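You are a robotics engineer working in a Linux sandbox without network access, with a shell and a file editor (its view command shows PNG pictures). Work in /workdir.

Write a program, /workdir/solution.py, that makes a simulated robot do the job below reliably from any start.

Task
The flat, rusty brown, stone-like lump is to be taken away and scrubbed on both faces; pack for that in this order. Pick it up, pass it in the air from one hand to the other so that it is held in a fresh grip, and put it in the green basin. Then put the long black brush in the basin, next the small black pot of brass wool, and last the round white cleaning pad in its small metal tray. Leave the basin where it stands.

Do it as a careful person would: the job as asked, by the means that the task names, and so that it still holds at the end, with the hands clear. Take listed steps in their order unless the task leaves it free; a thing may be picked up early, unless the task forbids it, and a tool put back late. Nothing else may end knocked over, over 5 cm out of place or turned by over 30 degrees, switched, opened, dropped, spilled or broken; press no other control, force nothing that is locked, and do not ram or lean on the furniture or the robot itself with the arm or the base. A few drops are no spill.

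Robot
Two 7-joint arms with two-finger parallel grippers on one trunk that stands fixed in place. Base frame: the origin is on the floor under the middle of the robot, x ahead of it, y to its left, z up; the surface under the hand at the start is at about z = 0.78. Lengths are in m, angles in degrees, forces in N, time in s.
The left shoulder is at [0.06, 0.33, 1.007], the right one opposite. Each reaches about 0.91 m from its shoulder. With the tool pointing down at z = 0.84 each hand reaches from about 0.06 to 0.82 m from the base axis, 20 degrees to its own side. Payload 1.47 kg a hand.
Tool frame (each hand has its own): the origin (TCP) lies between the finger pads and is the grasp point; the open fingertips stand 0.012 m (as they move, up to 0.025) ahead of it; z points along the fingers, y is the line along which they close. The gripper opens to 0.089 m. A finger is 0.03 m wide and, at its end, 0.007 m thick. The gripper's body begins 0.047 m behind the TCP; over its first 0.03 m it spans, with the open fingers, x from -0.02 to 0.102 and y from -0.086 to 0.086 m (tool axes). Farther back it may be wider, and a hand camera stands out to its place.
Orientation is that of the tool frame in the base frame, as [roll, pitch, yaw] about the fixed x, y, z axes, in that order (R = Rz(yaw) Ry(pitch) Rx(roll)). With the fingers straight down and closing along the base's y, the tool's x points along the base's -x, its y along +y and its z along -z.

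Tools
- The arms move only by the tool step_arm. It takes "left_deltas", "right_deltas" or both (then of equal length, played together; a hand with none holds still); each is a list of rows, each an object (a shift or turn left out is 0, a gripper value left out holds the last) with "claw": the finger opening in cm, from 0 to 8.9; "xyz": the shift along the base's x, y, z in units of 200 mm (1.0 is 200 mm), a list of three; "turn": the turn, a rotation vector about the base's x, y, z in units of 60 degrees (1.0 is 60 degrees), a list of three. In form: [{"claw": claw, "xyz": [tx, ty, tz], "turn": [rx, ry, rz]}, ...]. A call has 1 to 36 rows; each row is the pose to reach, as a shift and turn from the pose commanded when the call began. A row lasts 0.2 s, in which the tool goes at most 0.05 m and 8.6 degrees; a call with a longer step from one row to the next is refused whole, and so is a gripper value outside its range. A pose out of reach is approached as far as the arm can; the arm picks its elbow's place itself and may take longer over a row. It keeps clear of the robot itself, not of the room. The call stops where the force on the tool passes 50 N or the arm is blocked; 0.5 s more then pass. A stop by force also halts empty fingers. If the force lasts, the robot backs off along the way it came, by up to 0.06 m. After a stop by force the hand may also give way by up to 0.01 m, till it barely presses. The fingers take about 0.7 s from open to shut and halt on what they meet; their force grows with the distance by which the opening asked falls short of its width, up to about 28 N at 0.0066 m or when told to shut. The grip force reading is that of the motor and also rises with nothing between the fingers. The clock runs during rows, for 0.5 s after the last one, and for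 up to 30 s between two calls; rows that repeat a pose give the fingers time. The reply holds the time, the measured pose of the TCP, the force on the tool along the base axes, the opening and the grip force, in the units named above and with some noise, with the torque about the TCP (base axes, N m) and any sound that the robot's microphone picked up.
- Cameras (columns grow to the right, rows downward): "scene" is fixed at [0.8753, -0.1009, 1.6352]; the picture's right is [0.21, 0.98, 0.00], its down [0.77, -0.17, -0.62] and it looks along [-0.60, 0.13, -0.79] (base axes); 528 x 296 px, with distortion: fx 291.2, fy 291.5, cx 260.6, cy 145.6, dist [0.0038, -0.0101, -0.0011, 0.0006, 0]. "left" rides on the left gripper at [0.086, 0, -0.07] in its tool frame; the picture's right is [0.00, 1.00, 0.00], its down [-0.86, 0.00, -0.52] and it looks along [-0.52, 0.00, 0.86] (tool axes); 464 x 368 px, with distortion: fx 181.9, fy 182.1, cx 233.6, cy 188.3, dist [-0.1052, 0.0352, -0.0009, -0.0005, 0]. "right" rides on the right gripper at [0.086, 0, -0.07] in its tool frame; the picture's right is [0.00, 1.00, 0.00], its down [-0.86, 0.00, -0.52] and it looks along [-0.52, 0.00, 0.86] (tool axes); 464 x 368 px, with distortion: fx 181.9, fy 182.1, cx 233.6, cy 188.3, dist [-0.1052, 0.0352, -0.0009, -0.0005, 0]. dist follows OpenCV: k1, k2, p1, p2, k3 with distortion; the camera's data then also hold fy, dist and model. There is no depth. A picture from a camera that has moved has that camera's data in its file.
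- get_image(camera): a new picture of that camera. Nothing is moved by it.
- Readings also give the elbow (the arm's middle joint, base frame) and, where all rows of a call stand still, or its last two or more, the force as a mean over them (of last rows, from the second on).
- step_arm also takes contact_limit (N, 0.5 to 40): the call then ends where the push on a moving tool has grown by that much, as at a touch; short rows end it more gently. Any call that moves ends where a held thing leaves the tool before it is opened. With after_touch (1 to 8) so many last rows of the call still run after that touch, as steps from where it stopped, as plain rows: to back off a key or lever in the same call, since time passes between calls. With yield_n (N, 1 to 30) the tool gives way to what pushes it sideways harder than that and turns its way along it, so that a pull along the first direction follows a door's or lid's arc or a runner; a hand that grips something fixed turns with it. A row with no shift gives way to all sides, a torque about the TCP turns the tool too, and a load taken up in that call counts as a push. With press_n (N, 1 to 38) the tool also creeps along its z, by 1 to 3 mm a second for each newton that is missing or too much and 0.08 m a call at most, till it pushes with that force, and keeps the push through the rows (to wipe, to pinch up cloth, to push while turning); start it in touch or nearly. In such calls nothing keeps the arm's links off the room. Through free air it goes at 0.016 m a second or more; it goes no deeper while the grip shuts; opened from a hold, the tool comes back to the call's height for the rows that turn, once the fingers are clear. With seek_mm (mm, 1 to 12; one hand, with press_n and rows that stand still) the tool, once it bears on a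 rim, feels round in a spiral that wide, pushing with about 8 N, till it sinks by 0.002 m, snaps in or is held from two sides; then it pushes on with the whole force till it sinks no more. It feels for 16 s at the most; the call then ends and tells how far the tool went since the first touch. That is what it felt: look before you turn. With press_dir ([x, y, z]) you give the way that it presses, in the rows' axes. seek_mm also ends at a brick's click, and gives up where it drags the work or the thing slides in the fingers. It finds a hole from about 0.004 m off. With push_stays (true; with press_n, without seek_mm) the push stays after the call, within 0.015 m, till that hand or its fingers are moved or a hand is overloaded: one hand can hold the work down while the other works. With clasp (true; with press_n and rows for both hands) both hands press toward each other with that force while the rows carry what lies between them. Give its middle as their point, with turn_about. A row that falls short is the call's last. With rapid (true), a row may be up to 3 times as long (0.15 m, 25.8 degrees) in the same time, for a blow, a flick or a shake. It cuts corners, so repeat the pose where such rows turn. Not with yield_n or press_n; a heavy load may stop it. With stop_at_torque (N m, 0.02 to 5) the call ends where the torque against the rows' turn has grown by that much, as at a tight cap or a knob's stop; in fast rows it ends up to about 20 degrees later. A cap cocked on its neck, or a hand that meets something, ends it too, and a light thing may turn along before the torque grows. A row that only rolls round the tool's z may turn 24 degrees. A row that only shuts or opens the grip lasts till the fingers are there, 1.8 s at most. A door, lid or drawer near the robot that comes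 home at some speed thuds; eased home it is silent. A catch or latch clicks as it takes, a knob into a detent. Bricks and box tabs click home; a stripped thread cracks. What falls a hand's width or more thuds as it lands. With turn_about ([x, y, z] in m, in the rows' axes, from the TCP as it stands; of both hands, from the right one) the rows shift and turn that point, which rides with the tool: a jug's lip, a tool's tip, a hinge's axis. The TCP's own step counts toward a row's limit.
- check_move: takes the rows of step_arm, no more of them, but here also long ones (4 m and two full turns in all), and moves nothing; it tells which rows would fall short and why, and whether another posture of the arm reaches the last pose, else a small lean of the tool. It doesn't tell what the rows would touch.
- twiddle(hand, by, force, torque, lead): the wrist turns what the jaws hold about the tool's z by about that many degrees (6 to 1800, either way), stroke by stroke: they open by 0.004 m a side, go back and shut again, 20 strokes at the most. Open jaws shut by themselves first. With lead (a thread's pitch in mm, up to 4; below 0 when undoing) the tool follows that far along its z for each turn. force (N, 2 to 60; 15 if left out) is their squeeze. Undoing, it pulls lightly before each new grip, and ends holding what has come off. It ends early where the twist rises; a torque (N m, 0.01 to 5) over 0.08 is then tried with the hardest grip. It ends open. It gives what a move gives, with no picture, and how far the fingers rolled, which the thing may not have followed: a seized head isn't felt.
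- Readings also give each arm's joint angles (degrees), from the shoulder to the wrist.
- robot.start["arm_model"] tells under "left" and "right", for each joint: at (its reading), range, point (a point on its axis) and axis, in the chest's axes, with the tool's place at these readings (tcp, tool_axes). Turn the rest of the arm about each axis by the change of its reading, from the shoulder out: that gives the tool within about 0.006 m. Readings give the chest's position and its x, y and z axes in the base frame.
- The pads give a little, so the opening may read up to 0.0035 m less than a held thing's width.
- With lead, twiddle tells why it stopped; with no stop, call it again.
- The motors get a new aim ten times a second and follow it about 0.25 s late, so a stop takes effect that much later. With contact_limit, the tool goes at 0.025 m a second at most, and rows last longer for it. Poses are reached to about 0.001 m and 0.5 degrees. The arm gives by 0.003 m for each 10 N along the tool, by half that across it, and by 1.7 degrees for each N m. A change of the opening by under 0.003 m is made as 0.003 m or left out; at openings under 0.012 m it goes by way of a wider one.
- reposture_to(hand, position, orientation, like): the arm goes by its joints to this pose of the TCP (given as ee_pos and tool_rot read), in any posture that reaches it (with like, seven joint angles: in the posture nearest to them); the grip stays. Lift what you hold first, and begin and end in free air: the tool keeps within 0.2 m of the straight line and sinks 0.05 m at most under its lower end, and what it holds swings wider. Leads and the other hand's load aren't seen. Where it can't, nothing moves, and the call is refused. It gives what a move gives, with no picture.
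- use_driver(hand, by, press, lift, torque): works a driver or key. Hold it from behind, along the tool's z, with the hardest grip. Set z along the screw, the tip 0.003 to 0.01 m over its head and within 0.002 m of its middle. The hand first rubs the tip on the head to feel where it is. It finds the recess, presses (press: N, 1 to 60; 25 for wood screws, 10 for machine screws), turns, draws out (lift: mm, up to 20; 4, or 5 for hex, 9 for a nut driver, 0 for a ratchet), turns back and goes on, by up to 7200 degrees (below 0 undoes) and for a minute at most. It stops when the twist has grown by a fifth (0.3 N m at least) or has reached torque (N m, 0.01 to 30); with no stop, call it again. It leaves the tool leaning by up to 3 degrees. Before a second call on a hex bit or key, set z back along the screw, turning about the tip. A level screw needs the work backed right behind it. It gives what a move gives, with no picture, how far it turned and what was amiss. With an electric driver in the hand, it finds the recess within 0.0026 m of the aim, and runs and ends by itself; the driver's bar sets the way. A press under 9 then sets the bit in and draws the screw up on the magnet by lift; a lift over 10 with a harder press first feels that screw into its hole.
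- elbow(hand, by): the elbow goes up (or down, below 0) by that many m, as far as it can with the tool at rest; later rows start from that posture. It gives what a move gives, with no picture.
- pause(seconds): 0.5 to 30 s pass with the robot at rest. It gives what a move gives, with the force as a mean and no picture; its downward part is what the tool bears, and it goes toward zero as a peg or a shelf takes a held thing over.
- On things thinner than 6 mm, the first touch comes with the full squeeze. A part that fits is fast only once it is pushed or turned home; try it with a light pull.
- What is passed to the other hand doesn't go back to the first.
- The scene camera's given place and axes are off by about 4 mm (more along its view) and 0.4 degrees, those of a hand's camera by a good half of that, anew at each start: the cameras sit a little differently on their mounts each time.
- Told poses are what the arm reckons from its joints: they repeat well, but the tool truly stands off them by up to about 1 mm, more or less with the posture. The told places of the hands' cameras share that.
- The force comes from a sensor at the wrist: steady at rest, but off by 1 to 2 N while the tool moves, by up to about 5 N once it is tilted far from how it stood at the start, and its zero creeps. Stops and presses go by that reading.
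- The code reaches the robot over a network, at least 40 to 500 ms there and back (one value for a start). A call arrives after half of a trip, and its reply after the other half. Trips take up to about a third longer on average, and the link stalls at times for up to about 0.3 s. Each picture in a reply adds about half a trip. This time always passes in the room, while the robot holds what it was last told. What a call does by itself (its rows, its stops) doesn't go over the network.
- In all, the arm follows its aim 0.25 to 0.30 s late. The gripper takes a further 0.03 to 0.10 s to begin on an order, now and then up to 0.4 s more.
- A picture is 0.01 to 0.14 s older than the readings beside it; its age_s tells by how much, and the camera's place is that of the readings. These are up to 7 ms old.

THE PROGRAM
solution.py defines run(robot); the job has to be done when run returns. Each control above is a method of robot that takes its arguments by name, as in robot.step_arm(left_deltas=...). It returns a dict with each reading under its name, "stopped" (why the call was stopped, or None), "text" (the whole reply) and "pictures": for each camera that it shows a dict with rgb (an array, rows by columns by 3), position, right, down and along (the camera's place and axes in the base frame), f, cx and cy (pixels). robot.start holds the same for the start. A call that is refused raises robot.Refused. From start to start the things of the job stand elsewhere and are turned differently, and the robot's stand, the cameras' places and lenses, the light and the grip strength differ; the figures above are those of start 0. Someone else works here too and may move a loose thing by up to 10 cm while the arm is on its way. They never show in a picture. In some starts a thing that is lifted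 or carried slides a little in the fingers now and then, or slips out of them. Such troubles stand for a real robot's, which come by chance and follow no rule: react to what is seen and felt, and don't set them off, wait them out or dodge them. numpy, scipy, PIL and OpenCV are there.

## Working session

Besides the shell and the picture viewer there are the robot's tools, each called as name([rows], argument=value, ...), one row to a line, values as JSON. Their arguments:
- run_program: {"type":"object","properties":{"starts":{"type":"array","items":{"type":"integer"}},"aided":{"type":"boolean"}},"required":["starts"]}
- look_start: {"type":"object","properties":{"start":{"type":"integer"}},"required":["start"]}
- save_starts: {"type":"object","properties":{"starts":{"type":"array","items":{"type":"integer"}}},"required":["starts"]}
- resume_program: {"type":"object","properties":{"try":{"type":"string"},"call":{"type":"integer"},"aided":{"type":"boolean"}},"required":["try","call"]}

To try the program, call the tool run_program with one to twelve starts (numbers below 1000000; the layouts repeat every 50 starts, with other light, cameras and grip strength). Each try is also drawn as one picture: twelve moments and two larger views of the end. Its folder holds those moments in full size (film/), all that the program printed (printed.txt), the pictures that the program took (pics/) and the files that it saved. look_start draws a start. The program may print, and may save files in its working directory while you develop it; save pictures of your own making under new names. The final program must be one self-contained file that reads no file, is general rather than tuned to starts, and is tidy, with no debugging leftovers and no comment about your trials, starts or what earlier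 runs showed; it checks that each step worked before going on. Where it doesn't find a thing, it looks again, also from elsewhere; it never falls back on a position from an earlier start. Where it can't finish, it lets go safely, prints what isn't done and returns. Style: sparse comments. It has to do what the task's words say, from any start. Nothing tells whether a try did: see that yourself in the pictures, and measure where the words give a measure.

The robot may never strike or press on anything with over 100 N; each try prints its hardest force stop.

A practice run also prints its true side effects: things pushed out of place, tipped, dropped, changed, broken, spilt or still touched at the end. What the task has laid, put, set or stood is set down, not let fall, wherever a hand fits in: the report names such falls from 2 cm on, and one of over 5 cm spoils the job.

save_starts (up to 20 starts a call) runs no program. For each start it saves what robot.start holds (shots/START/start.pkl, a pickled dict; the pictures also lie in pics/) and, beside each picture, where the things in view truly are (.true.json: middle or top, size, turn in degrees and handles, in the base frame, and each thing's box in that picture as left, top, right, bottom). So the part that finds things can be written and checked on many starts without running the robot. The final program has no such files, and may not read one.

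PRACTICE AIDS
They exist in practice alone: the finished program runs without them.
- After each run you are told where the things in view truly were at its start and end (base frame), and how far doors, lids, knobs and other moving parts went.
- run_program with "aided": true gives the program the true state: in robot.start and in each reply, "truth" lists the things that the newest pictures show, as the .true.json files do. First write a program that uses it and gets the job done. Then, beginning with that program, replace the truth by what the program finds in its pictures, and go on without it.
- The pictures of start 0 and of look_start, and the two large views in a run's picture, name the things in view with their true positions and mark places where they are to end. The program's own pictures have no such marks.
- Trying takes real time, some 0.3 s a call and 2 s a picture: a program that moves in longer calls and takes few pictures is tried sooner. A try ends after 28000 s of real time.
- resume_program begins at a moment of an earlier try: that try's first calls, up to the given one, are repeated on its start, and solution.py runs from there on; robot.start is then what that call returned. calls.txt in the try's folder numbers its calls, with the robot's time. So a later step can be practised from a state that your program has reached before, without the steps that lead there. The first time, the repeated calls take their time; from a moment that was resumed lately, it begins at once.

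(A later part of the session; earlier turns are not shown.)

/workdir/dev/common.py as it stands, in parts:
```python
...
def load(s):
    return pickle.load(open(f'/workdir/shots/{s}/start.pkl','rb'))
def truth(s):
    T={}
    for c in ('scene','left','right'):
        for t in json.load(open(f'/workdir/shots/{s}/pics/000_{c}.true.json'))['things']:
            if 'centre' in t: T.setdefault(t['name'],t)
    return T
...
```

View /workdir/view/a.png

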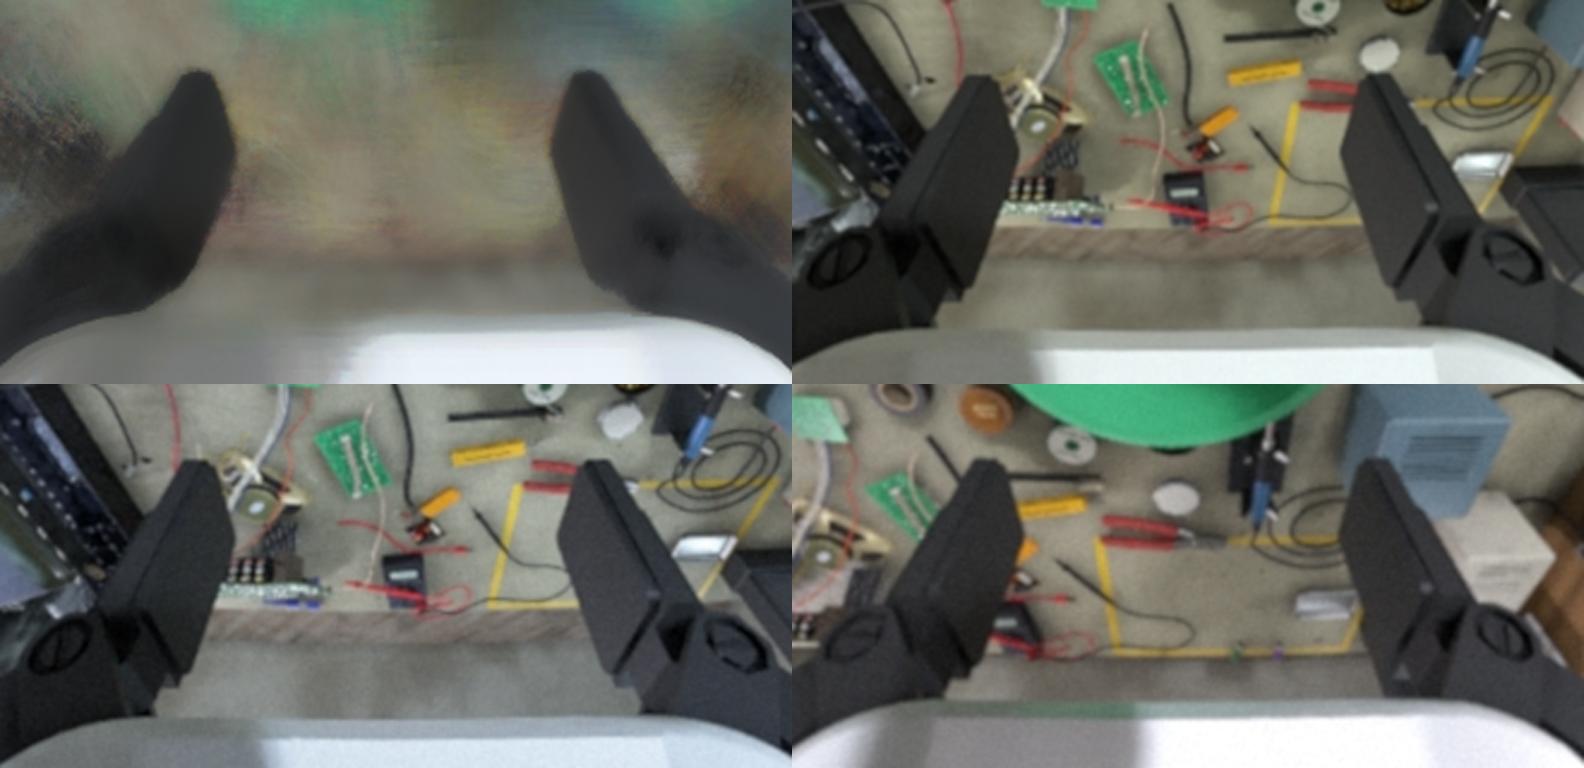

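```bash
cd /workdir/dev; cat > p1_core.py <<'E'
"""Pack the lump (passed from hand to hand), the brush, the wool pot and the pad into the basin."""
import cv2
import numpy as np
from scipy import ndimage, optimize
from scipy.spatial.transform import Rotation

TABLE = 0.78
FLOOR = TABLE + 0.004
FLOOR_RADIUS, RIM_INNER, RIM_OUTER, RIM_TOP = 0.105, 0.142, 0.158, TABLE + 0.107
OPEN = 0.089
UP = np.array([0.0, 0.0, 1.0])


# ---------------------------------------------------------------- geometry

def heading(degrees):
    a = np.radians(degrees)
    return np.array([np.cos(a), np.sin(a)])


def bearing(vector):
    return np.degrees(np.arctan2(vector[1], vector[0]))


def wrap(degrees):
    return (degrees + 180) % 360 - 180


def spin(degrees):
    c, s = heading(degrees)
    return np.array([[c, -s], [s, c]])


def about(axis, degrees):
    x, y, z = axis
    cross = np.array([[0, -z, y], [z, 0, -x], [-y, x, 0]])
    c, s = heading(degrees)
    return np.eye(3) + s * cross + (1 - c) * cross @ cross


def at_height(xy, z):
    xy = np.asarray(xy, float)
    return np.concatenate([xy, np.full(xy.shape[:-1] + (1,), z)], axis=-1)


def make_pose(point, yaw=0.0, lean=(0.0, 0.0)):
    """A pose is x, y, z, the way that the fingers lean from straight down (degrees along x and y), and a yaw."""
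    return np.array([*point, *lean, yaw], float)


def axes_of(pose):
    c, s = heading(pose[5])
    upright = np.array([[c, s, 0], [s, -c, 0], [0, 0, -1]])
    tilt = np.hypot(pose[3], pose[4])
    return about([pose[4] / tilt, -pose[3] / tilt, 0], tilt) @ upright if tilt > 1e-9 else upright


def pose_of(point, axes, near_yaw=0.0):
    lean = heading(bearing(axes[:, 2])) * np.degrees(np.arccos(np.clip(-axes[2, 2], -1, 1)))
    untilted = axes_of(make_pose(point, 0, lean)) @ np.diag([1, -1, -1])
    yaw = bearing(untilted.T @ axes[:, 0])
    return make_pose(point, near_yaw + wrap(yaw - near_yaw), lean)


def shifted(pose, by):
    return np.r_[pose[:3] + by, pose[3:]]


def raised(pose, z):
    return np.r_[pose[:2], z, pose[3:]]


def tip_reach(opening):
    """How far the fingertips stand ahead of the TCP; the fingers swing on links."""
    swing = 0.795 * opening / OPEN - 0.155
    return 0.012 + 0.0547 * (np.sqrt(1 - swing ** 2) - 0.768)


def box(xs, ys, zs):
    return np.stack(np.meshgrid(xs, ys, zs, indexing="ij"), -1).reshape(-1, 3)


def both_sides(points):
    return np.vstack([points, points * [1, -1, 1]])


def finger_points(opening):
    half, tip = opening / 2, tip_reach(opening)
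    across = np.linspace(-0.015, 0.015, 7)
    return both_sides(np.vstack([box(across, half + np.array([0, 0.004, 0.008]), [tip]),
                                 box(across[::2], half + np.array([0.006, 0.014]), [tip - 0.012, tip - 0.035])]))


def body_points(opening):
    half, tip = opening / 2, tip_reach(opening)
    round_ = np.array([heading(a) for a in range(0, 360, 30)])
    return np.vstack([
        both_sides(np.vstack([box([-0.01, 0.01], [half + 0.03], [tip - 0.058]),
                              box([-0.01, 0.01], [0.056 + 0.7 * half], [-0.04 - 0.6 * half])])),
        box([-0.022, 0.022], np.linspace(-0.054, 0.054, 5), [-0.047]),
        box([-0.03, 0.03], np.linspace(-0.054, 0.054, 5), [-0.09]),
        box([-0.037, 0.037], np.linspace(-0.048, 0.048, 5), [-0.14]),
        box([-0.042, -0.058], [-0.02, 0, 0.02], [-0.08, -0.095, -0.11, -0.124]),
        box([0.072, 0.087, 0.104], [-0.016, 0.016], [-0.066, -0.085, -0.1]),
        *[at_height(round_ * radius, -back) for back, radius in ((0.17, 0.044), (0.21, 0.046), (0.25, 0.05))]])


def placed(points, pose):
    return points @ axes_of(pose).T + pose[:3]


def basin_gap(points, basin):
    """Distance of each point from the basin's wall and rim."""
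    r = np.linalg.norm(points[..., :2] - basin, axis=-1)
    rz = np.stack([r, points[..., 2]], -1)
    foot, top = np.array([FLOOR_RADIUS + 0.002, FLOOR]), np.array([RIM_INNER + 0.004, RIM_TOP - 0.006])
    share = np.clip((rz - foot) @ (top - foot) / np.sum((top - foot) ** 2), 0, 1)
    wall = np.linalg.norm(rz - foot - share[..., None] * (top - foot), axis=-1) - 0.002
    rim = np.linalg.norm(rz - [(RIM_INNER + RIM_OUTER) / 2, RIM_TOP - 0.006], axis=-1) - 0.008
    return np.minimum(wall, rim)


class Linkage:
    """Kinematics of one arm."""

    NATURAL = np.array([15.0, 15.0, 0.0, 100.0, 0.0, 70.0, 0.0])

    def __init__(self, start, side):
        model = start["arm_model"][side]
        chest, origin = np.array(start["chest axes"]).T, np.array(start["chest position"])
        self.zero = np.array(model["at"])
        self.low, self.high = np.array(model["range"]).T
        self.points = np.array(model["point"]) @ chest.T + origin
        axes = np.array(model["axis"]) @ chest.T
        self.axes = axes / np.linalg.norm(axes, axis=1)[:, None]
        self.tcp = chest @ model["tcp"] + origin
        self.tool = Rotation.from_matrix(chest @ np.array(model["tool_axes"]).T).as_matrix()
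        self.shoulder = self.points[0]

    def forward(self, joints):
        turn, shift, points, axes = np.eye(3), np.zeros(3), [], []
        for point, axis, angle in zip(self.points, self.axes, joints - self.zero):
            points.append(turn @ point + shift)
            axes.append(turn @ axis)
            step = about(axis, angle)
            shift = shift + turn @ (point - step @ point)
            turn = turn @ step
        return turn @ self.tcp + shift, turn @ self.tool, np.array(points), np.array(axes)

    def solve(self, pose):
        """Elbow-up joint angles for a pose, or None if it is out of reach."""
        goal = axes_of(pose)
        natural = self.NATURAL.copy()
        inward = -np.sign(self.shoulder[1])
        natural[0] = inward * bearing(pose[:2] - self.shoulder[:2])
        natural[6] = natural[0] - inward * pose[5]
        joints = natural.copy()
        for step in range(60):
            tcp, tool, points, axes = self.forward(joints)
            error = np.r_[pose[:3] - tcp, 0.3 * Rotation.from_matrix(goal @ tool.T).as_rotvec()]
            if step > 12 and np.linalg.norm(error) < 3e-4:
                return joints if joints[3] > 38 else None
            jacobian = np.vstack([np.cross(axes, tcp - points).T, 0.3 * axes.T])
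            inverse = jacobian.T @ np.linalg.inv(jacobian @ jacobian.T + 2e-4 * np.eye(6))
            change = np.degrees(inverse @ error)
            if step < 10:
                change += 0.3 * (np.eye(7) - inverse @ jacobian) @ (natural - joints)
            change *= min(1, 20 / max(np.abs(change).max(), 1e-9))
            joints = np.clip(joints + change, self.low + 4, self.high - 4)
        return None


# ---------------------------------------------------------------- pictures

class View:
    """A picture with its camera. Colours are kept as log brightness, redness and blueness against the bench's."""

    def __init__(self, picture, offset=(0, 0, 0), tint=None, hidden=None):
        self.position = np.asarray(picture["position"]) + offset
        self.axes = np.array([picture["right"], picture["down"], picture["along"]], float)
        self.focal = np.array([picture["f"], picture.get("fy", picture["f"])])
        self.centre = np.array([picture["cx"], picture["cy"]])
        self.lens = np.asarray(picture.get("dist", np.zeros(5)), float)
        self.rgb = np.asarray(picture["rgb"], np.float32)
        self.clear = np.ones(self.rgb.shape[:2], np.float32)
        for part in hidden or []:
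            cv2.fillConvexPoly(self.clear, cv2.convexHull(self.project(part).round().astype(np.int32)), 0)
        self.tint = self.bench_tint() if tint is None else tint

    def project(self, points):
        local = (np.asarray(points) - self.position) @ self.axes.T
        depth = np.maximum(local[..., 2], 1e-3)
        x, y = local[..., 0] / depth, local[..., 1] / depth
        k1, k2, p1, p2, k3 = self.lens
        r2 = np.minimum(x * x + y * y, 4)
        gain = 1 + r2 * (k1 + r2 * (k2 + r2 * k3))
        bent = np.stack([x * gain + 2 * p1 * x * y + p2 * (r2 + 2 * x * x),
                         y * gain + p1 * (r2 + 2 * y * y) + 2 * p2 * x * y], -1)
        return np.clip(bent * self.focal + self.centre, -3000, 3000)

    def cast(self, pixels, z):
        """Where the rays of these pixels meet the level z."""
        matrix = np.array([[self.focal[0], 0, self.centre[0]], [0, self.focal[1], self.centre[1]], [0, 0, 1]])
        flat = cv2.undistortPointsIter(np.asarray(pixels, float).reshape(-1, 1, 2), matrix, self.lens,
                                       None, None, (3, 30, 1e-8)).reshape(-1, 2)
        rays = at_height(flat, 1.0) @ self.axes
        return (self.position + rays * ((z - self.position[2]) / np.minimum(rays[:, 2:], -1e-3)))[:, :2]

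    def sample(self, image, points):
        pixels = self.project(points).astype(np.float32)
        shape = pixels.shape[:-1]
        pixels = pixels.reshape(shape[0], -1, 2)
        values = cv2.remap(image, pixels, None, cv2.INTER_LINEAR)
        return values.reshape(shape + image.shape[2:])

    def colours(self, points):
        """Brightness, redness, blueness, and whether the point is in sight."""
        red, green, blue = np.moveaxis(np.log(self.sample(self.rgb, points) + 12), -1, 0)
        return green, red - green - self.tint[0], blue - green - self.tint[1], self.sample(self.clear, points) > 0.99

    def bench_tint(self):
        self.tint = np.zeros(2)
        bright, red, blue, seen = self.colours(at_height(Grid([0.55, 0.0], 0.4, 0.005).xy, TABLE))
        pairs = np.stack([red, blue], -1)[seen & (bright > 4.3) & (bright < 5.45)]
        tint = np.array([0.0, -0.16])
        for radius in (0.2, 0.12, 0.08, 0.05, 0.05):
            close = pairs[np.linalg.norm(pairs - tint, axis=1) < radius]
            if len(close) > 50:
                tint = np.median(close, axis=0)
        return tint


class Grid:
    """A square of cells on a level plane; rows run along x, columns along y."""

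    def __init__(self, centre, half, cell):
        self.cell = cell
        steps = np.arange(-round(half / cell), round(half / cell) + 1) * cell
        self.xy = np.asarray(centre)[:2] + np.stack(np.meshgrid(steps, steps, indexing="ij"), -1)

    def radii(self, reach):
        return np.linalg.norm(Grid([0, 0], reach, self.cell).xy, axis=-1)

    def mean(self, image, outer, inner=-1.0):
        """Mean of the image over a disc or ring round each cell."""
        r = self.radii(outer + self.cell)
        kernel = np.clip(np.minimum(outer - r, r - inner) / self.cell + 0.5, 0, 1).astype(np.float32)
        return cv2.filter2D(image.astype(np.float32), -1, kernel / kernel.sum())

    def read(self, image, xy):
        index = np.moveaxis((np.asarray(xy) - self.xy[0, 0]) / self.cell, -1, 0)
        return ndimage.map_coordinates(image, index, order=1, mode="nearest")

    def peaks(self, score, apart, least, most=5):
        score, found = score.copy(), []
        while len(found) < most and score.max() > least:
            index = np.unravel_index(score.argmax(), score.shape)
            found.append((float(score[index]), index))
            score[np.linalg.norm(self.xy - self.xy[index], axis=-1) < apart] = least
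        return found


def ramp(value, zero, one):
    return np.clip((value - zero) / (one - zero), 0, 1)


def own_hand(pose, opening):
    """The parts of the gripper that cover its own camera's picture."""
    half, tip = opening / 2, tip_reach(opening)
    finger = box([-0.019, 0.019], [half - 0.004, half + 0.017], [tip + 0.004, tip - 0.04])
    link = np.vstack([box([-0.019, 0.019], [half - 0.008, half + 0.022], [tip - 0.032]),
                      box([-0.019, 0.019], [0.0, 0.06 + 0.7 * half], [-0.05, -0.07])])
    palm = box([-0.03, 0.03], np.linspace(-0.06, 0.06, 5), [-0.044, -0.08])
    return [placed(part, pose) for part in (finger, finger * [1, -1, 1], link, link * [1, -1, 1], palm)]


def camera_offset(shots):
    """The hand camera's true offset in the tool frame, from the edges of the wide open fingers in its pictures."""
    inner, tip, side = 0.0452, 0.012, 0.015
    along, across = np.linspace(-0.02, 0.008, 15), np.linspace(-0.011, 0.011, 12)
    edges = [(box(across, [inner], [tip]), [0, -1, 0]), (box([-side], [inner], along), [0, -1, 0]),
             (box([side], inner + np.linspace(0.001, 0.004, 5), [tip]), [0, 0, 1])]
    points = both_sides(np.vstack([edge for edge, _ in edges]))
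    outward = both_sides(np.vstack([np.tile(way, (len(edge), 1)) for edge, way in edges])) * 0.0008
    prepared = [(view, cv2.GaussianBlur(view.rgb.mean(axis=2), (0, 0), 0.7), pose) for view, pose in shots]

    def misfit(millimetres):
        total = 0.0
        for view, grey, pose in prepared:
            probes = np.stack([placed(points + k * outward - millimetres / 1000, pose) for k in (-4, -1, 1, 4)])
            far_in, near_in, near_out, far_out = ndimage.map_coordinates(
                grey, view.project(probes).transpose(2, 0, 1)[::-1], order=1)
            total -= np.mean((near_out - near_in) / (np.abs(far_out - far_in) + 30))
        return total / len(prepared) + 2e-4 * millimetres @ millimetres

    steps = np.arange(-4.5, 5, 1.5)
    first = min(box(steps, steps, steps), key=misfit)
    return optimize.minimize(misfit, first, method="Powell", options={"xtol": 0.02}).x / 1000
E
cat > t_cal.py <<'E'
from common import *; from p1_core import *
import time
def hp(d,h): return pose_of(np.array(d[h+'_ee_pos']),Rotation.from_euler('xyz',d[h+'_tool_rot'],degrees=True).as_matrix())
O=[];t=time.time()
for s in range(50):
    d=load(s)
    for h in('left','right'): O.append(camera_offset([(View(d['pictures'][h]),hp(d,h))])*1000)
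O=np.array(O); print(O.mean(0),O.std(0),np.abs(O).max(0),(time.time()-t)/100, O[:2])
F={}
for s in range(50):
    d=load(s); T=truth(s)
    for c in('scene','left','right'):
        v=View(d['pictures'][c],hidden=None if c=='scene' else own_hand(hp(d,c),0.089))
        F.setdefault('tint',[]).append([0,*v.tint])
        for n,r0,r1,z in [('rusty scrap iron lump',0,.025,.804),('brass wool tip cleaner',0,.022,.806),('brass wool tip cleaner',.029,.033,.81),('alcohol pad',0,.02,.793),('lid',.01,.026,.803),('solder reel',.01,.02,.809),('insulating tape',.021,.029,.799),('flux brush',0,.003,.786),('basin',.12,.14,.887)]:
            if n not in T: continue
            if c!='scene' and n!='basin' and (T[n]['centre'][0]>0.5 and T[n]['centre'][1]>0.0): continue
            g=Grid(T[n]['centre'],r1,0.002); r=g.radii(r1); m=(r>=r0)&(r<=r1)
            L,a,b,seen=v.colours(at_height(g.xy,z))
            if seen[m].all():
                L0=np.median(v.colours(at_height(Grid(T[n]['centre'],0.08,0.004).xy,TABLE))[0])
                F.setdefault(n+str(r0),[]).append([L[m].mean()-L0,a[m].mean(),b[m].mean()])
np.set_printoptions(precision=2,suppress=True)
for k,v in F.items(): print(k,len(v),*np.percentile(v,[2,10,50,90,98],axis=0).T)
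E
python3 t_cal.py
```

```text
[ 0.85673506  0.1553165  -0.60785369] [1.92577422 1.59036587 2.43460681] [5.61754131 3.75746348 6.21586288] 0.08923060655593872 [[-1.18512102  3.29771242 -2.88152308]
 [ 0.65813618  1.96098015 -3.38891317]]
tint 150 [0. 0. 0. 0. 0.] [-0.06 -0.03  0.01  0.04  0.06] [-0.18 -0.16 -0.12 -0.08 -0.04]
rusty scrap iron lump0 146 [-0.57 -0.47 -0.35 -0.23 -0.13] [0.16 0.18 0.18 0.19 0.19] [-0.05 -0.04 -0.03 -0.02 -0.02]
brass wool tip cleaner0 52 [-0.41 -0.33 -0.21 -0.09 -0.06] [0.11 0.11 0.13 0.15 0.15] [-0.47 -0.45 -0.41 -0.35 -0.3 ]
brass wool tip cleaner0.029 52 [-0.8  -0.62 -0.44 -0.28 -0.25] [0.   0.01 0.03 0.05 0.06] [-0.16 -0.14 -0.09 -0.05 -0.03]
alcohol pad0 50 [0.18 0.22 0.43 0.51 0.54] [-0.02 -0.01 -0.01 -0.   -0.  ] [0.07 0.07 0.08 0.09 0.1 ]
lid0.01 137 [-0.34 -0.27 -0.14 -0.08  0.03] [0.2  0.25 0.3  0.33 0.34] [-0.46 -0.44 -0.36 -0.23 -0.13]
solder reel0.01 45 [0.   0.14 0.27 0.47 0.53] [-0.12 -0.11 -0.08 -0.04 -0.03] [-0.03 -0.01  0.02  0.05  0.06]
insulating tape0.021 149 [-0.74 -0.64 -0.44 -0.2  -0.17] [-0.01 -0.01  0.01  0.02  0.02] [0.03 0.05 0.08 0.1  0.11]
flux brush0 108 [-0.93 -0.86 -0.62 -0.17  0.04] [-0.06 -0.04 -0.01  0.01  0.01] [-0.01  0.01  0.05  0.11  0.14]
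basin0.12 120 [0.03 0.08 0.24 0.42 0.45] [-0.96 -0.95 -0.88 -0.81 -0.75] [-0.27 -0.26 -0.24 -0.22 -0.2 ]
```

```bash
cd /workdir; ls; ls dev runs; cat dev/p1_core.py
```

```text
dev
pics
runs
shots
solution.py
start0
view
dev:
base0.py
common.py
grip.py
kin.py
p1_core.py
t_cal.py

runs:
004_start0
005_start0
006_start0
007_start0
008_start0
009_start0
010_start0
010_start1
010_start2
010_start3
"""Pack the lump (passed from hand to hand), the brush, the wool pot and the pad into the basin."""
import cv2
import numpy as np
from scipy import ndimage, optimize
from scipy.spatial.transform import Rotation

TABLE = 0.78
FLOOR = TABLE + 0.004
FLOOR_RADIUS, RIM_INNER, RIM_OUTER, RIM_TOP = 0.105, 0.142, 0.158, TABLE + 0.107
OPEN = 0.089
UP = np.array([0.0, 0.0, 1.0])


# ---------------------------------------------------------------- geometry

def heading(degrees):
    a = np.radians(degrees)
    return np.array([np.cos(a), np.sin(a)])


def bearing(vector):
    return np.degrees(np.arctan2(vector[1], vector[0]))


def wrap(degrees):
    return (degrees + 180) % 360 - 180


def spin(degrees):
    c, s = heading(degrees)
    return np.array([[c, -s], [s, c]])


def about(axis, degrees):
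    x, y, z = axis
    cross = np.array([[0, -z, y], [z, 0, -x], [-y, x, 0]])
    c, s = heading(degrees)
    return np.eye(3) + s * cross + (1 - c) * cross @ cross


def at_height(xy, z):
    xy = np.asarray(xy, float)
    return np.concatenate([xy, np.full(xy.shape[:-1] + (1,), z)], axis=-1)


def make_pose(point, yaw=0.0, lean=(0.0, 0.0)):
    """A pose is x, y, z, the way that the fingers lean from straight down (degrees along x and y), and a yaw."""
    return np.array([*point, *lean, yaw], float)


def axes_of(pose):
    c, s = heading(pose[5])
    upright = np.array([[c, s, 0], [s, -c, 0], [0, 0, -1]])
    tilt = np.hypot(pose[3], pose[4])
    return about([pose[4] / tilt, -pose[3] / tilt, 0], tilt) @ upright if tilt > 1e-9 else upright


def pose_of(point, axes, near_yaw=0.0):
    lean = heading(bearing(axes[:, 2])) * np.degrees(np.arccos(np.clip(-axes[2, 2], -1, 1)))
    untilted = axes_of(make_pose(point, 0, lean)) @ np.diag([1, -1, -1])
    yaw = bearing(untilted.T @ axes[:, 0])
    return make_pose(point, near_yaw + wrap(yaw - near_yaw), lean)


def shifted(pose, by):
    return np.r_[pose[:3] + by, pose[3:]]


def raised(pose, z):
    return np.r_[pose[:2], z, pose[3:]]


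def tip_reach(opening):
    """How far the fingertips stand ahead of the TCP; the fingers swing on links."""
    swing = 0.795 * opening / OPEN - 0.155
    return 0.012 + 0.0547 * (np.sqrt(1 - swing ** 2) - 0.768)


def box(xs, ys, zs):
    return np.stack(np.meshgrid(xs, ys, zs, indexing="ij"), -1).reshape(-1, 3)


def both_sides(points):
    return np.vstack([points, points * [1, -1, 1]])


def finger_points(opening):
    half, tip = opening / 2, tip_reach(opening)
    across = np.linspace(-0.015, 0.015, 7)
    return both_sides(np.vstack([box(across, half + np.array([0, 0.004, 0.008]), [tip]),
                                 box(across[::2], half + np.array([0.006, 0.014]), [tip - 0.012, tip - 0.035])]))


def body_points(opening):
    half, tip = opening / 2, tip_reach(opening)
    round_ = np.array([heading(a) for a in range(0, 360, 30)])
    return np.vstack([
        both_sides(np.vstack([box([-0.01, 0.01], [half + 0.03], [tip - 0.058]),
                              box([-0.01, 0.01], [0.056 + 0.7 * half], [-0.04 - 0.6 * half])])),
        box([-0.022, 0.022], np.linspace(-0.054, 0.054, 5), [-0.047]),
        box([-0.03, 0.03], np.linspace(-0.054, 0.054, 5), [-0.09]),
        box([-0.037, 0.037], np.linspace(-0.048, 0.048, 5), [-0.14]),
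        box([-0.042, -0.058], [-0.02, 0, 0.02], [-0.08, -0.095, -0.11, -0.124]),
        box([0.072, 0.087, 0.104], [-0.016, 0.016], [-0.066, -0.085, -0.1]),
        *[at_height(round_ * radius, -back) for back, radius in ((0.17, 0.044), (0.21, 0.046), (0.25, 0.05))]])


def placed(points, pose):
    return points @ axes_of(pose).T + pose[:3]


def basin_gap(points, basin):
    """Distance of each point from the basin's wall and rim."""
    r = np.linalg.norm(points[..., :2] - basin, axis=-1)
    rz = np.stack([r, points[..., 2]], -1)
    foot, top = np.array([FLOOR_RADIUS + 0.002, FLOOR]), np.array([RIM_INNER + 0.004, RIM_TOP - 0.006])
    share = np.clip((rz - foot) @ (top - foot) / np.sum((top - foot) ** 2), 0, 1)
    wall = np.linalg.norm(rz - foot - share[..., None] * (top - foot), axis=-1) - 0.002
    rim = np.linalg.norm(rz - [(RIM_INNER + RIM_OUTER) / 2, RIM_TOP - 0.006], axis=-1) - 0.008
    return np.minimum(wall, rim)


class Linkage:
    """Kinematics of one arm."""

    NATURAL = np.array([15.0, 15.0, 0.0, 100.0, 0.0, 70.0, 0.0])

    def __init__(self, start, side):
        model = start["arm_model"][side]
        chest, origin = np.array(start["chest axes"]).T, np.array(start["chest position"])
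        self.zero = np.array(model["at"])
        self.low, self.high = np.array(model["range"]).T
        self.points = np.array(model["point"]) @ chest.T + origin
        axes = np.array(model["axis"]) @ chest.T
        self.axes = axes / np.linalg.norm(axes, axis=1)[:, None]
        self.tcp = chest @ model["tcp"] + origin
        self.tool = Rotation.from_matrix(chest @ np.array(model["tool_axes"]).T).as_matrix()
        self.shoulder = self.points[0]

    def forward(self, joints):
        turn, shift, points, axes = np.eye(3), np.zeros(3), [], []
        for point, axis, angle in zip(self.points, self.axes, joints - self.zero):
            points.append(turn @ point + shift)
            axes.append(turn @ axis)
            step = about(axis, angle)
            shift = shift + turn @ (point - step @ point)
            turn = turn @ step
        return turn @ self.tcp + shift, turn @ self.tool, np.array(points), np.array(axes)

    def solve(self, pose):
        """Elbow-up joint angles for a pose, or None if it is out of reach."""
        goal = axes_of(pose)
        natural = self.NATURAL.copy()
        inward = -np.sign(self.shoulder[1])
        natural[0] = inward * bearing(pose[:2] - self.shoulder[:2])
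        natural[6] = natural[0] - inward * pose[5]
        joints = natural.copy()
        for step in range(60):
            tcp, tool, points, axes = self.forward(joints)
            error = np.r_[pose[:3] - tcp, 0.3 * Rotation.from_matrix(goal @ tool.T).as_rotvec()]
            if step > 12 and np.linalg.norm(error) < 3e-4:
                return joints if joints[3] > 38 else None
            jacobian = np.vstack([np.cross(axes, tcp - points).T, 0.3 * axes.T])
            inverse = jacobian.T @ np.linalg.inv(jacobian @ jacobian.T + 2e-4 * np.eye(6))
            change = np.degrees(inverse @ error)
            if step < 10:
                change += 0.3 * (np.eye(7) - inverse @ jacobian) @ (natural - joints)
            change *= min(1, 20 / max(np.abs(change).max(), 1e-9))
            joints = np.clip(joints + change, self.low + 4, self.high - 4)
        return None


# ---------------------------------------------------------------- pictures

class View:
    """A picture with its camera. Colours are kept as log brightness, redness and blueness against the bench's."""

    def __init__(self, picture, offset=(0, 0, 0), tint=None, hidden=None):
        self.position = np.asarray(picture["position"]) + offset
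        self.axes = np.array([picture["right"], picture["down"], picture["along"]], float)
        self.focal = np.array([picture["f"], picture.get("fy", picture["f"])])
        self.centre = np.array([picture["cx"], picture["cy"]])
        self.lens = np.asarray(picture.get("dist", np.zeros(5)), float)
        self.rgb = np.asarray(picture["rgb"], np.float32)
        self.clear = np.ones(self.rgb.shape[:2], np.float32)
        for part in hidden or []:
            cv2.fillConvexPoly(self.clear, cv2.convexHull(self.project(part).round().astype(np.int32)), 0)
        self.tint = self.bench_tint() if tint is None else tint

    def project(self, points):
        local = (np.asarray(points) - self.position) @ self.axes.T
        depth = np.maximum(local[..., 2], 1e-3)
        x, y = local[..., 0] / depth, local[..., 1] / depth
        k1, k2, p1, p2, k3 = self.lens
        r2 = np.minimum(x * x + y * y, 4)
        gain = 1 + r2 * (k1 + r2 * (k2 + r2 * k3))
        bent = np.stack([x * gain + 2 * p1 * x * y + p2 * (r2 + 2 * x * x),
                         y * gain + p1 * (r2 + 2 * y * y) + 2 * p2 * x * y], -1)
        return np.clip(bent * self.focal + self.centre, -3000, 3000)

    def cast(self, pixels, z):
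        """Where the rays of these pixels meet the level z."""
        matrix = np.array([[self.focal[0], 0, self.centre[0]], [0, self.focal[1], self.centre[1]], [0, 0, 1]])
        flat = cv2.undistortPointsIter(np.asarray(pixels, float).reshape(-1, 1, 2), matrix, self.lens,
                                       None, None, (3, 30, 1e-8)).reshape(-1, 2)
        rays = at_height(flat, 1.0) @ self.axes
        return (self.position + rays * ((z - self.position[2]) / np.minimum(rays[:, 2:], -1e-3)))[:, :2]

    def sample(self, image, points):
        pixels = self.project(points).astype(np.float32)
        shape = pixels.shape[:-1]
        pixels = pixels.reshape(shape[0], -1, 2)
        values = cv2.remap(image, pixels, None, cv2.INTER_LINEAR)
        return values.reshape(shape + image.shape[2:])

    def colours(self, points):
        """Brightness, redness, blueness, and whether the point is in sight."""
        red, green, blue = np.moveaxis(np.log(self.sample(self.rgb, points) + 12), -1, 0)
        return green, red - green - self.tint[0], blue - green - self.tint[1], self.sample(self.clear, points) > 0.99

    def bench_tint(self):
        self.tint = np.zeros(2)
        bright, red, blue, seen = self.colours(at_height(Grid([0.55, 0.0], 0.4, 0.005).xy, TABLE))
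        pairs = np.stack([red, blue], -1)[seen & (bright > 4.3) & (bright < 5.45)]
        tint = np.array([0.0, -0.16])
        for radius in (0.2, 0.12, 0.08, 0.05, 0.05):
            close = pairs[np.linalg.norm(pairs - tint, axis=1) < radius]
            if len(close) > 50:
                tint = np.median(close, axis=0)
        return tint


class Grid:
    """A square of cells on a level plane; rows run along x, columns along y."""

    def __init__(self, centre, half, cell):
        self.cell = cell
        steps = np.arange(-round(half / cell), round(half / cell) + 1) * cell
        self.xy = np.asarray(centre)[:2] + np.stack(np.meshgrid(steps, steps, indexing="ij"), -1)

    def radii(self, reach):
        return np.linalg.norm(Grid([0, 0], reach, self.cell).xy, axis=-1)

    def mean(self, image, outer, inner=-1.0):
        """Mean of the image over a disc or ring round each cell."""
        r = self.radii(outer + self.cell)
        kernel = np.clip(np.minimum(outer - r, r - inner) / self.cell + 0.5, 0, 1).astype(np.float32)
        return cv2.filter2D(image.astype(np.float32), -1, kernel / kernel.sum())

    def read(self, image, xy):
        index = np.moveaxis((np.asarray(xy) - self.xy[0, 0]) / self.cell, -1, 0)
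        return ndimage.map_coordinates(image, index, order=1, mode="nearest")

    def peaks(self, score, apart, least, most=5):
        score, found = score.copy(), []
        while len(found) < most and score.max() > least:
            index = np.unravel_index(score.argmax(), score.shape)
            found.append((float(score[index]), index))
            score[np.linalg.norm(self.xy - self.xy[index], axis=-1) < apart] = least
        return found


def ramp(value, zero, one):
    return np.clip((value - zero) / (one - zero), 0, 1)


def own_hand(pose, opening):
    """The parts of the gripper that cover its own camera's picture."""
    half, tip = opening / 2, tip_reach(opening)
    finger = box([-0.019, 0.019], [half - 0.004, half + 0.017], [tip + 0.004, tip - 0.04])
    link = np.vstack([box([-0.019, 0.019], [half - 0.008, half + 0.022], [tip - 0.032]),
                      box([-0.019, 0.019], [0.0, 0.06 + 0.7 * half], [-0.05, -0.07])])
    palm = box([-0.03, 0.03], np.linspace(-0.06, 0.06, 5), [-0.044, -0.08])
    return [placed(part, pose) for part in (finger, finger * [1, -1, 1], link, link * [1, -1, 1], palm)]


def camera_offset(shots):
    """The hand camera's true offset in the tool frame, from the edges of the wide open fingers in its pictures."""
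    inner, tip, side = 0.0452, 0.012, 0.015
    along, across = np.linspace(-0.02, 0.008, 15), np.linspace(-0.011, 0.011, 12)
    edges = [(box(across, [inner], [tip]), [0, -1, 0]), (box([-side], [inner], along), [0, -1, 0]),
             (box([side], inner + np.linspace(0.001, 0.004, 5), [tip]), [0, 0, 1])]
    points = both_sides(np.vstack([edge for edge, _ in edges]))
    outward = both_sides(np.vstack([np.tile(way, (len(edge), 1)) for edge, way in edges])) * 0.0008
    prepared = [(view, cv2.GaussianBlur(view.rgb.mean(axis=2), (0, 0), 0.7), pose) for view, pose in shots]

    def misfit(millimetres):
        total = 0.0
        for view, grey, pose in prepared:
            probes = np.stack([placed(points + k * outward - millimetres / 1000, pose) for k in (-4, -1, 1, 4)])
            far_in, near_in, near_out, far_out = ndimage.map_coordinates(
                grey, view.project(probes).transpose(2, 0, 1)[::-1], order=1)
            total -= np.mean((near_out - near_in) / (np.abs(far_out - far_in) + 30))
        return total / len(prepared) + 2e-4 * millimetres @ millimetres

    steps = np.arange(-4.5, 5, 1.5)
    first = min(box(steps, steps, steps), key=misfit)
    return optimize.minimize(misfit, first, method="Powell", options={"xtol": 0.02}).x / 1000
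```

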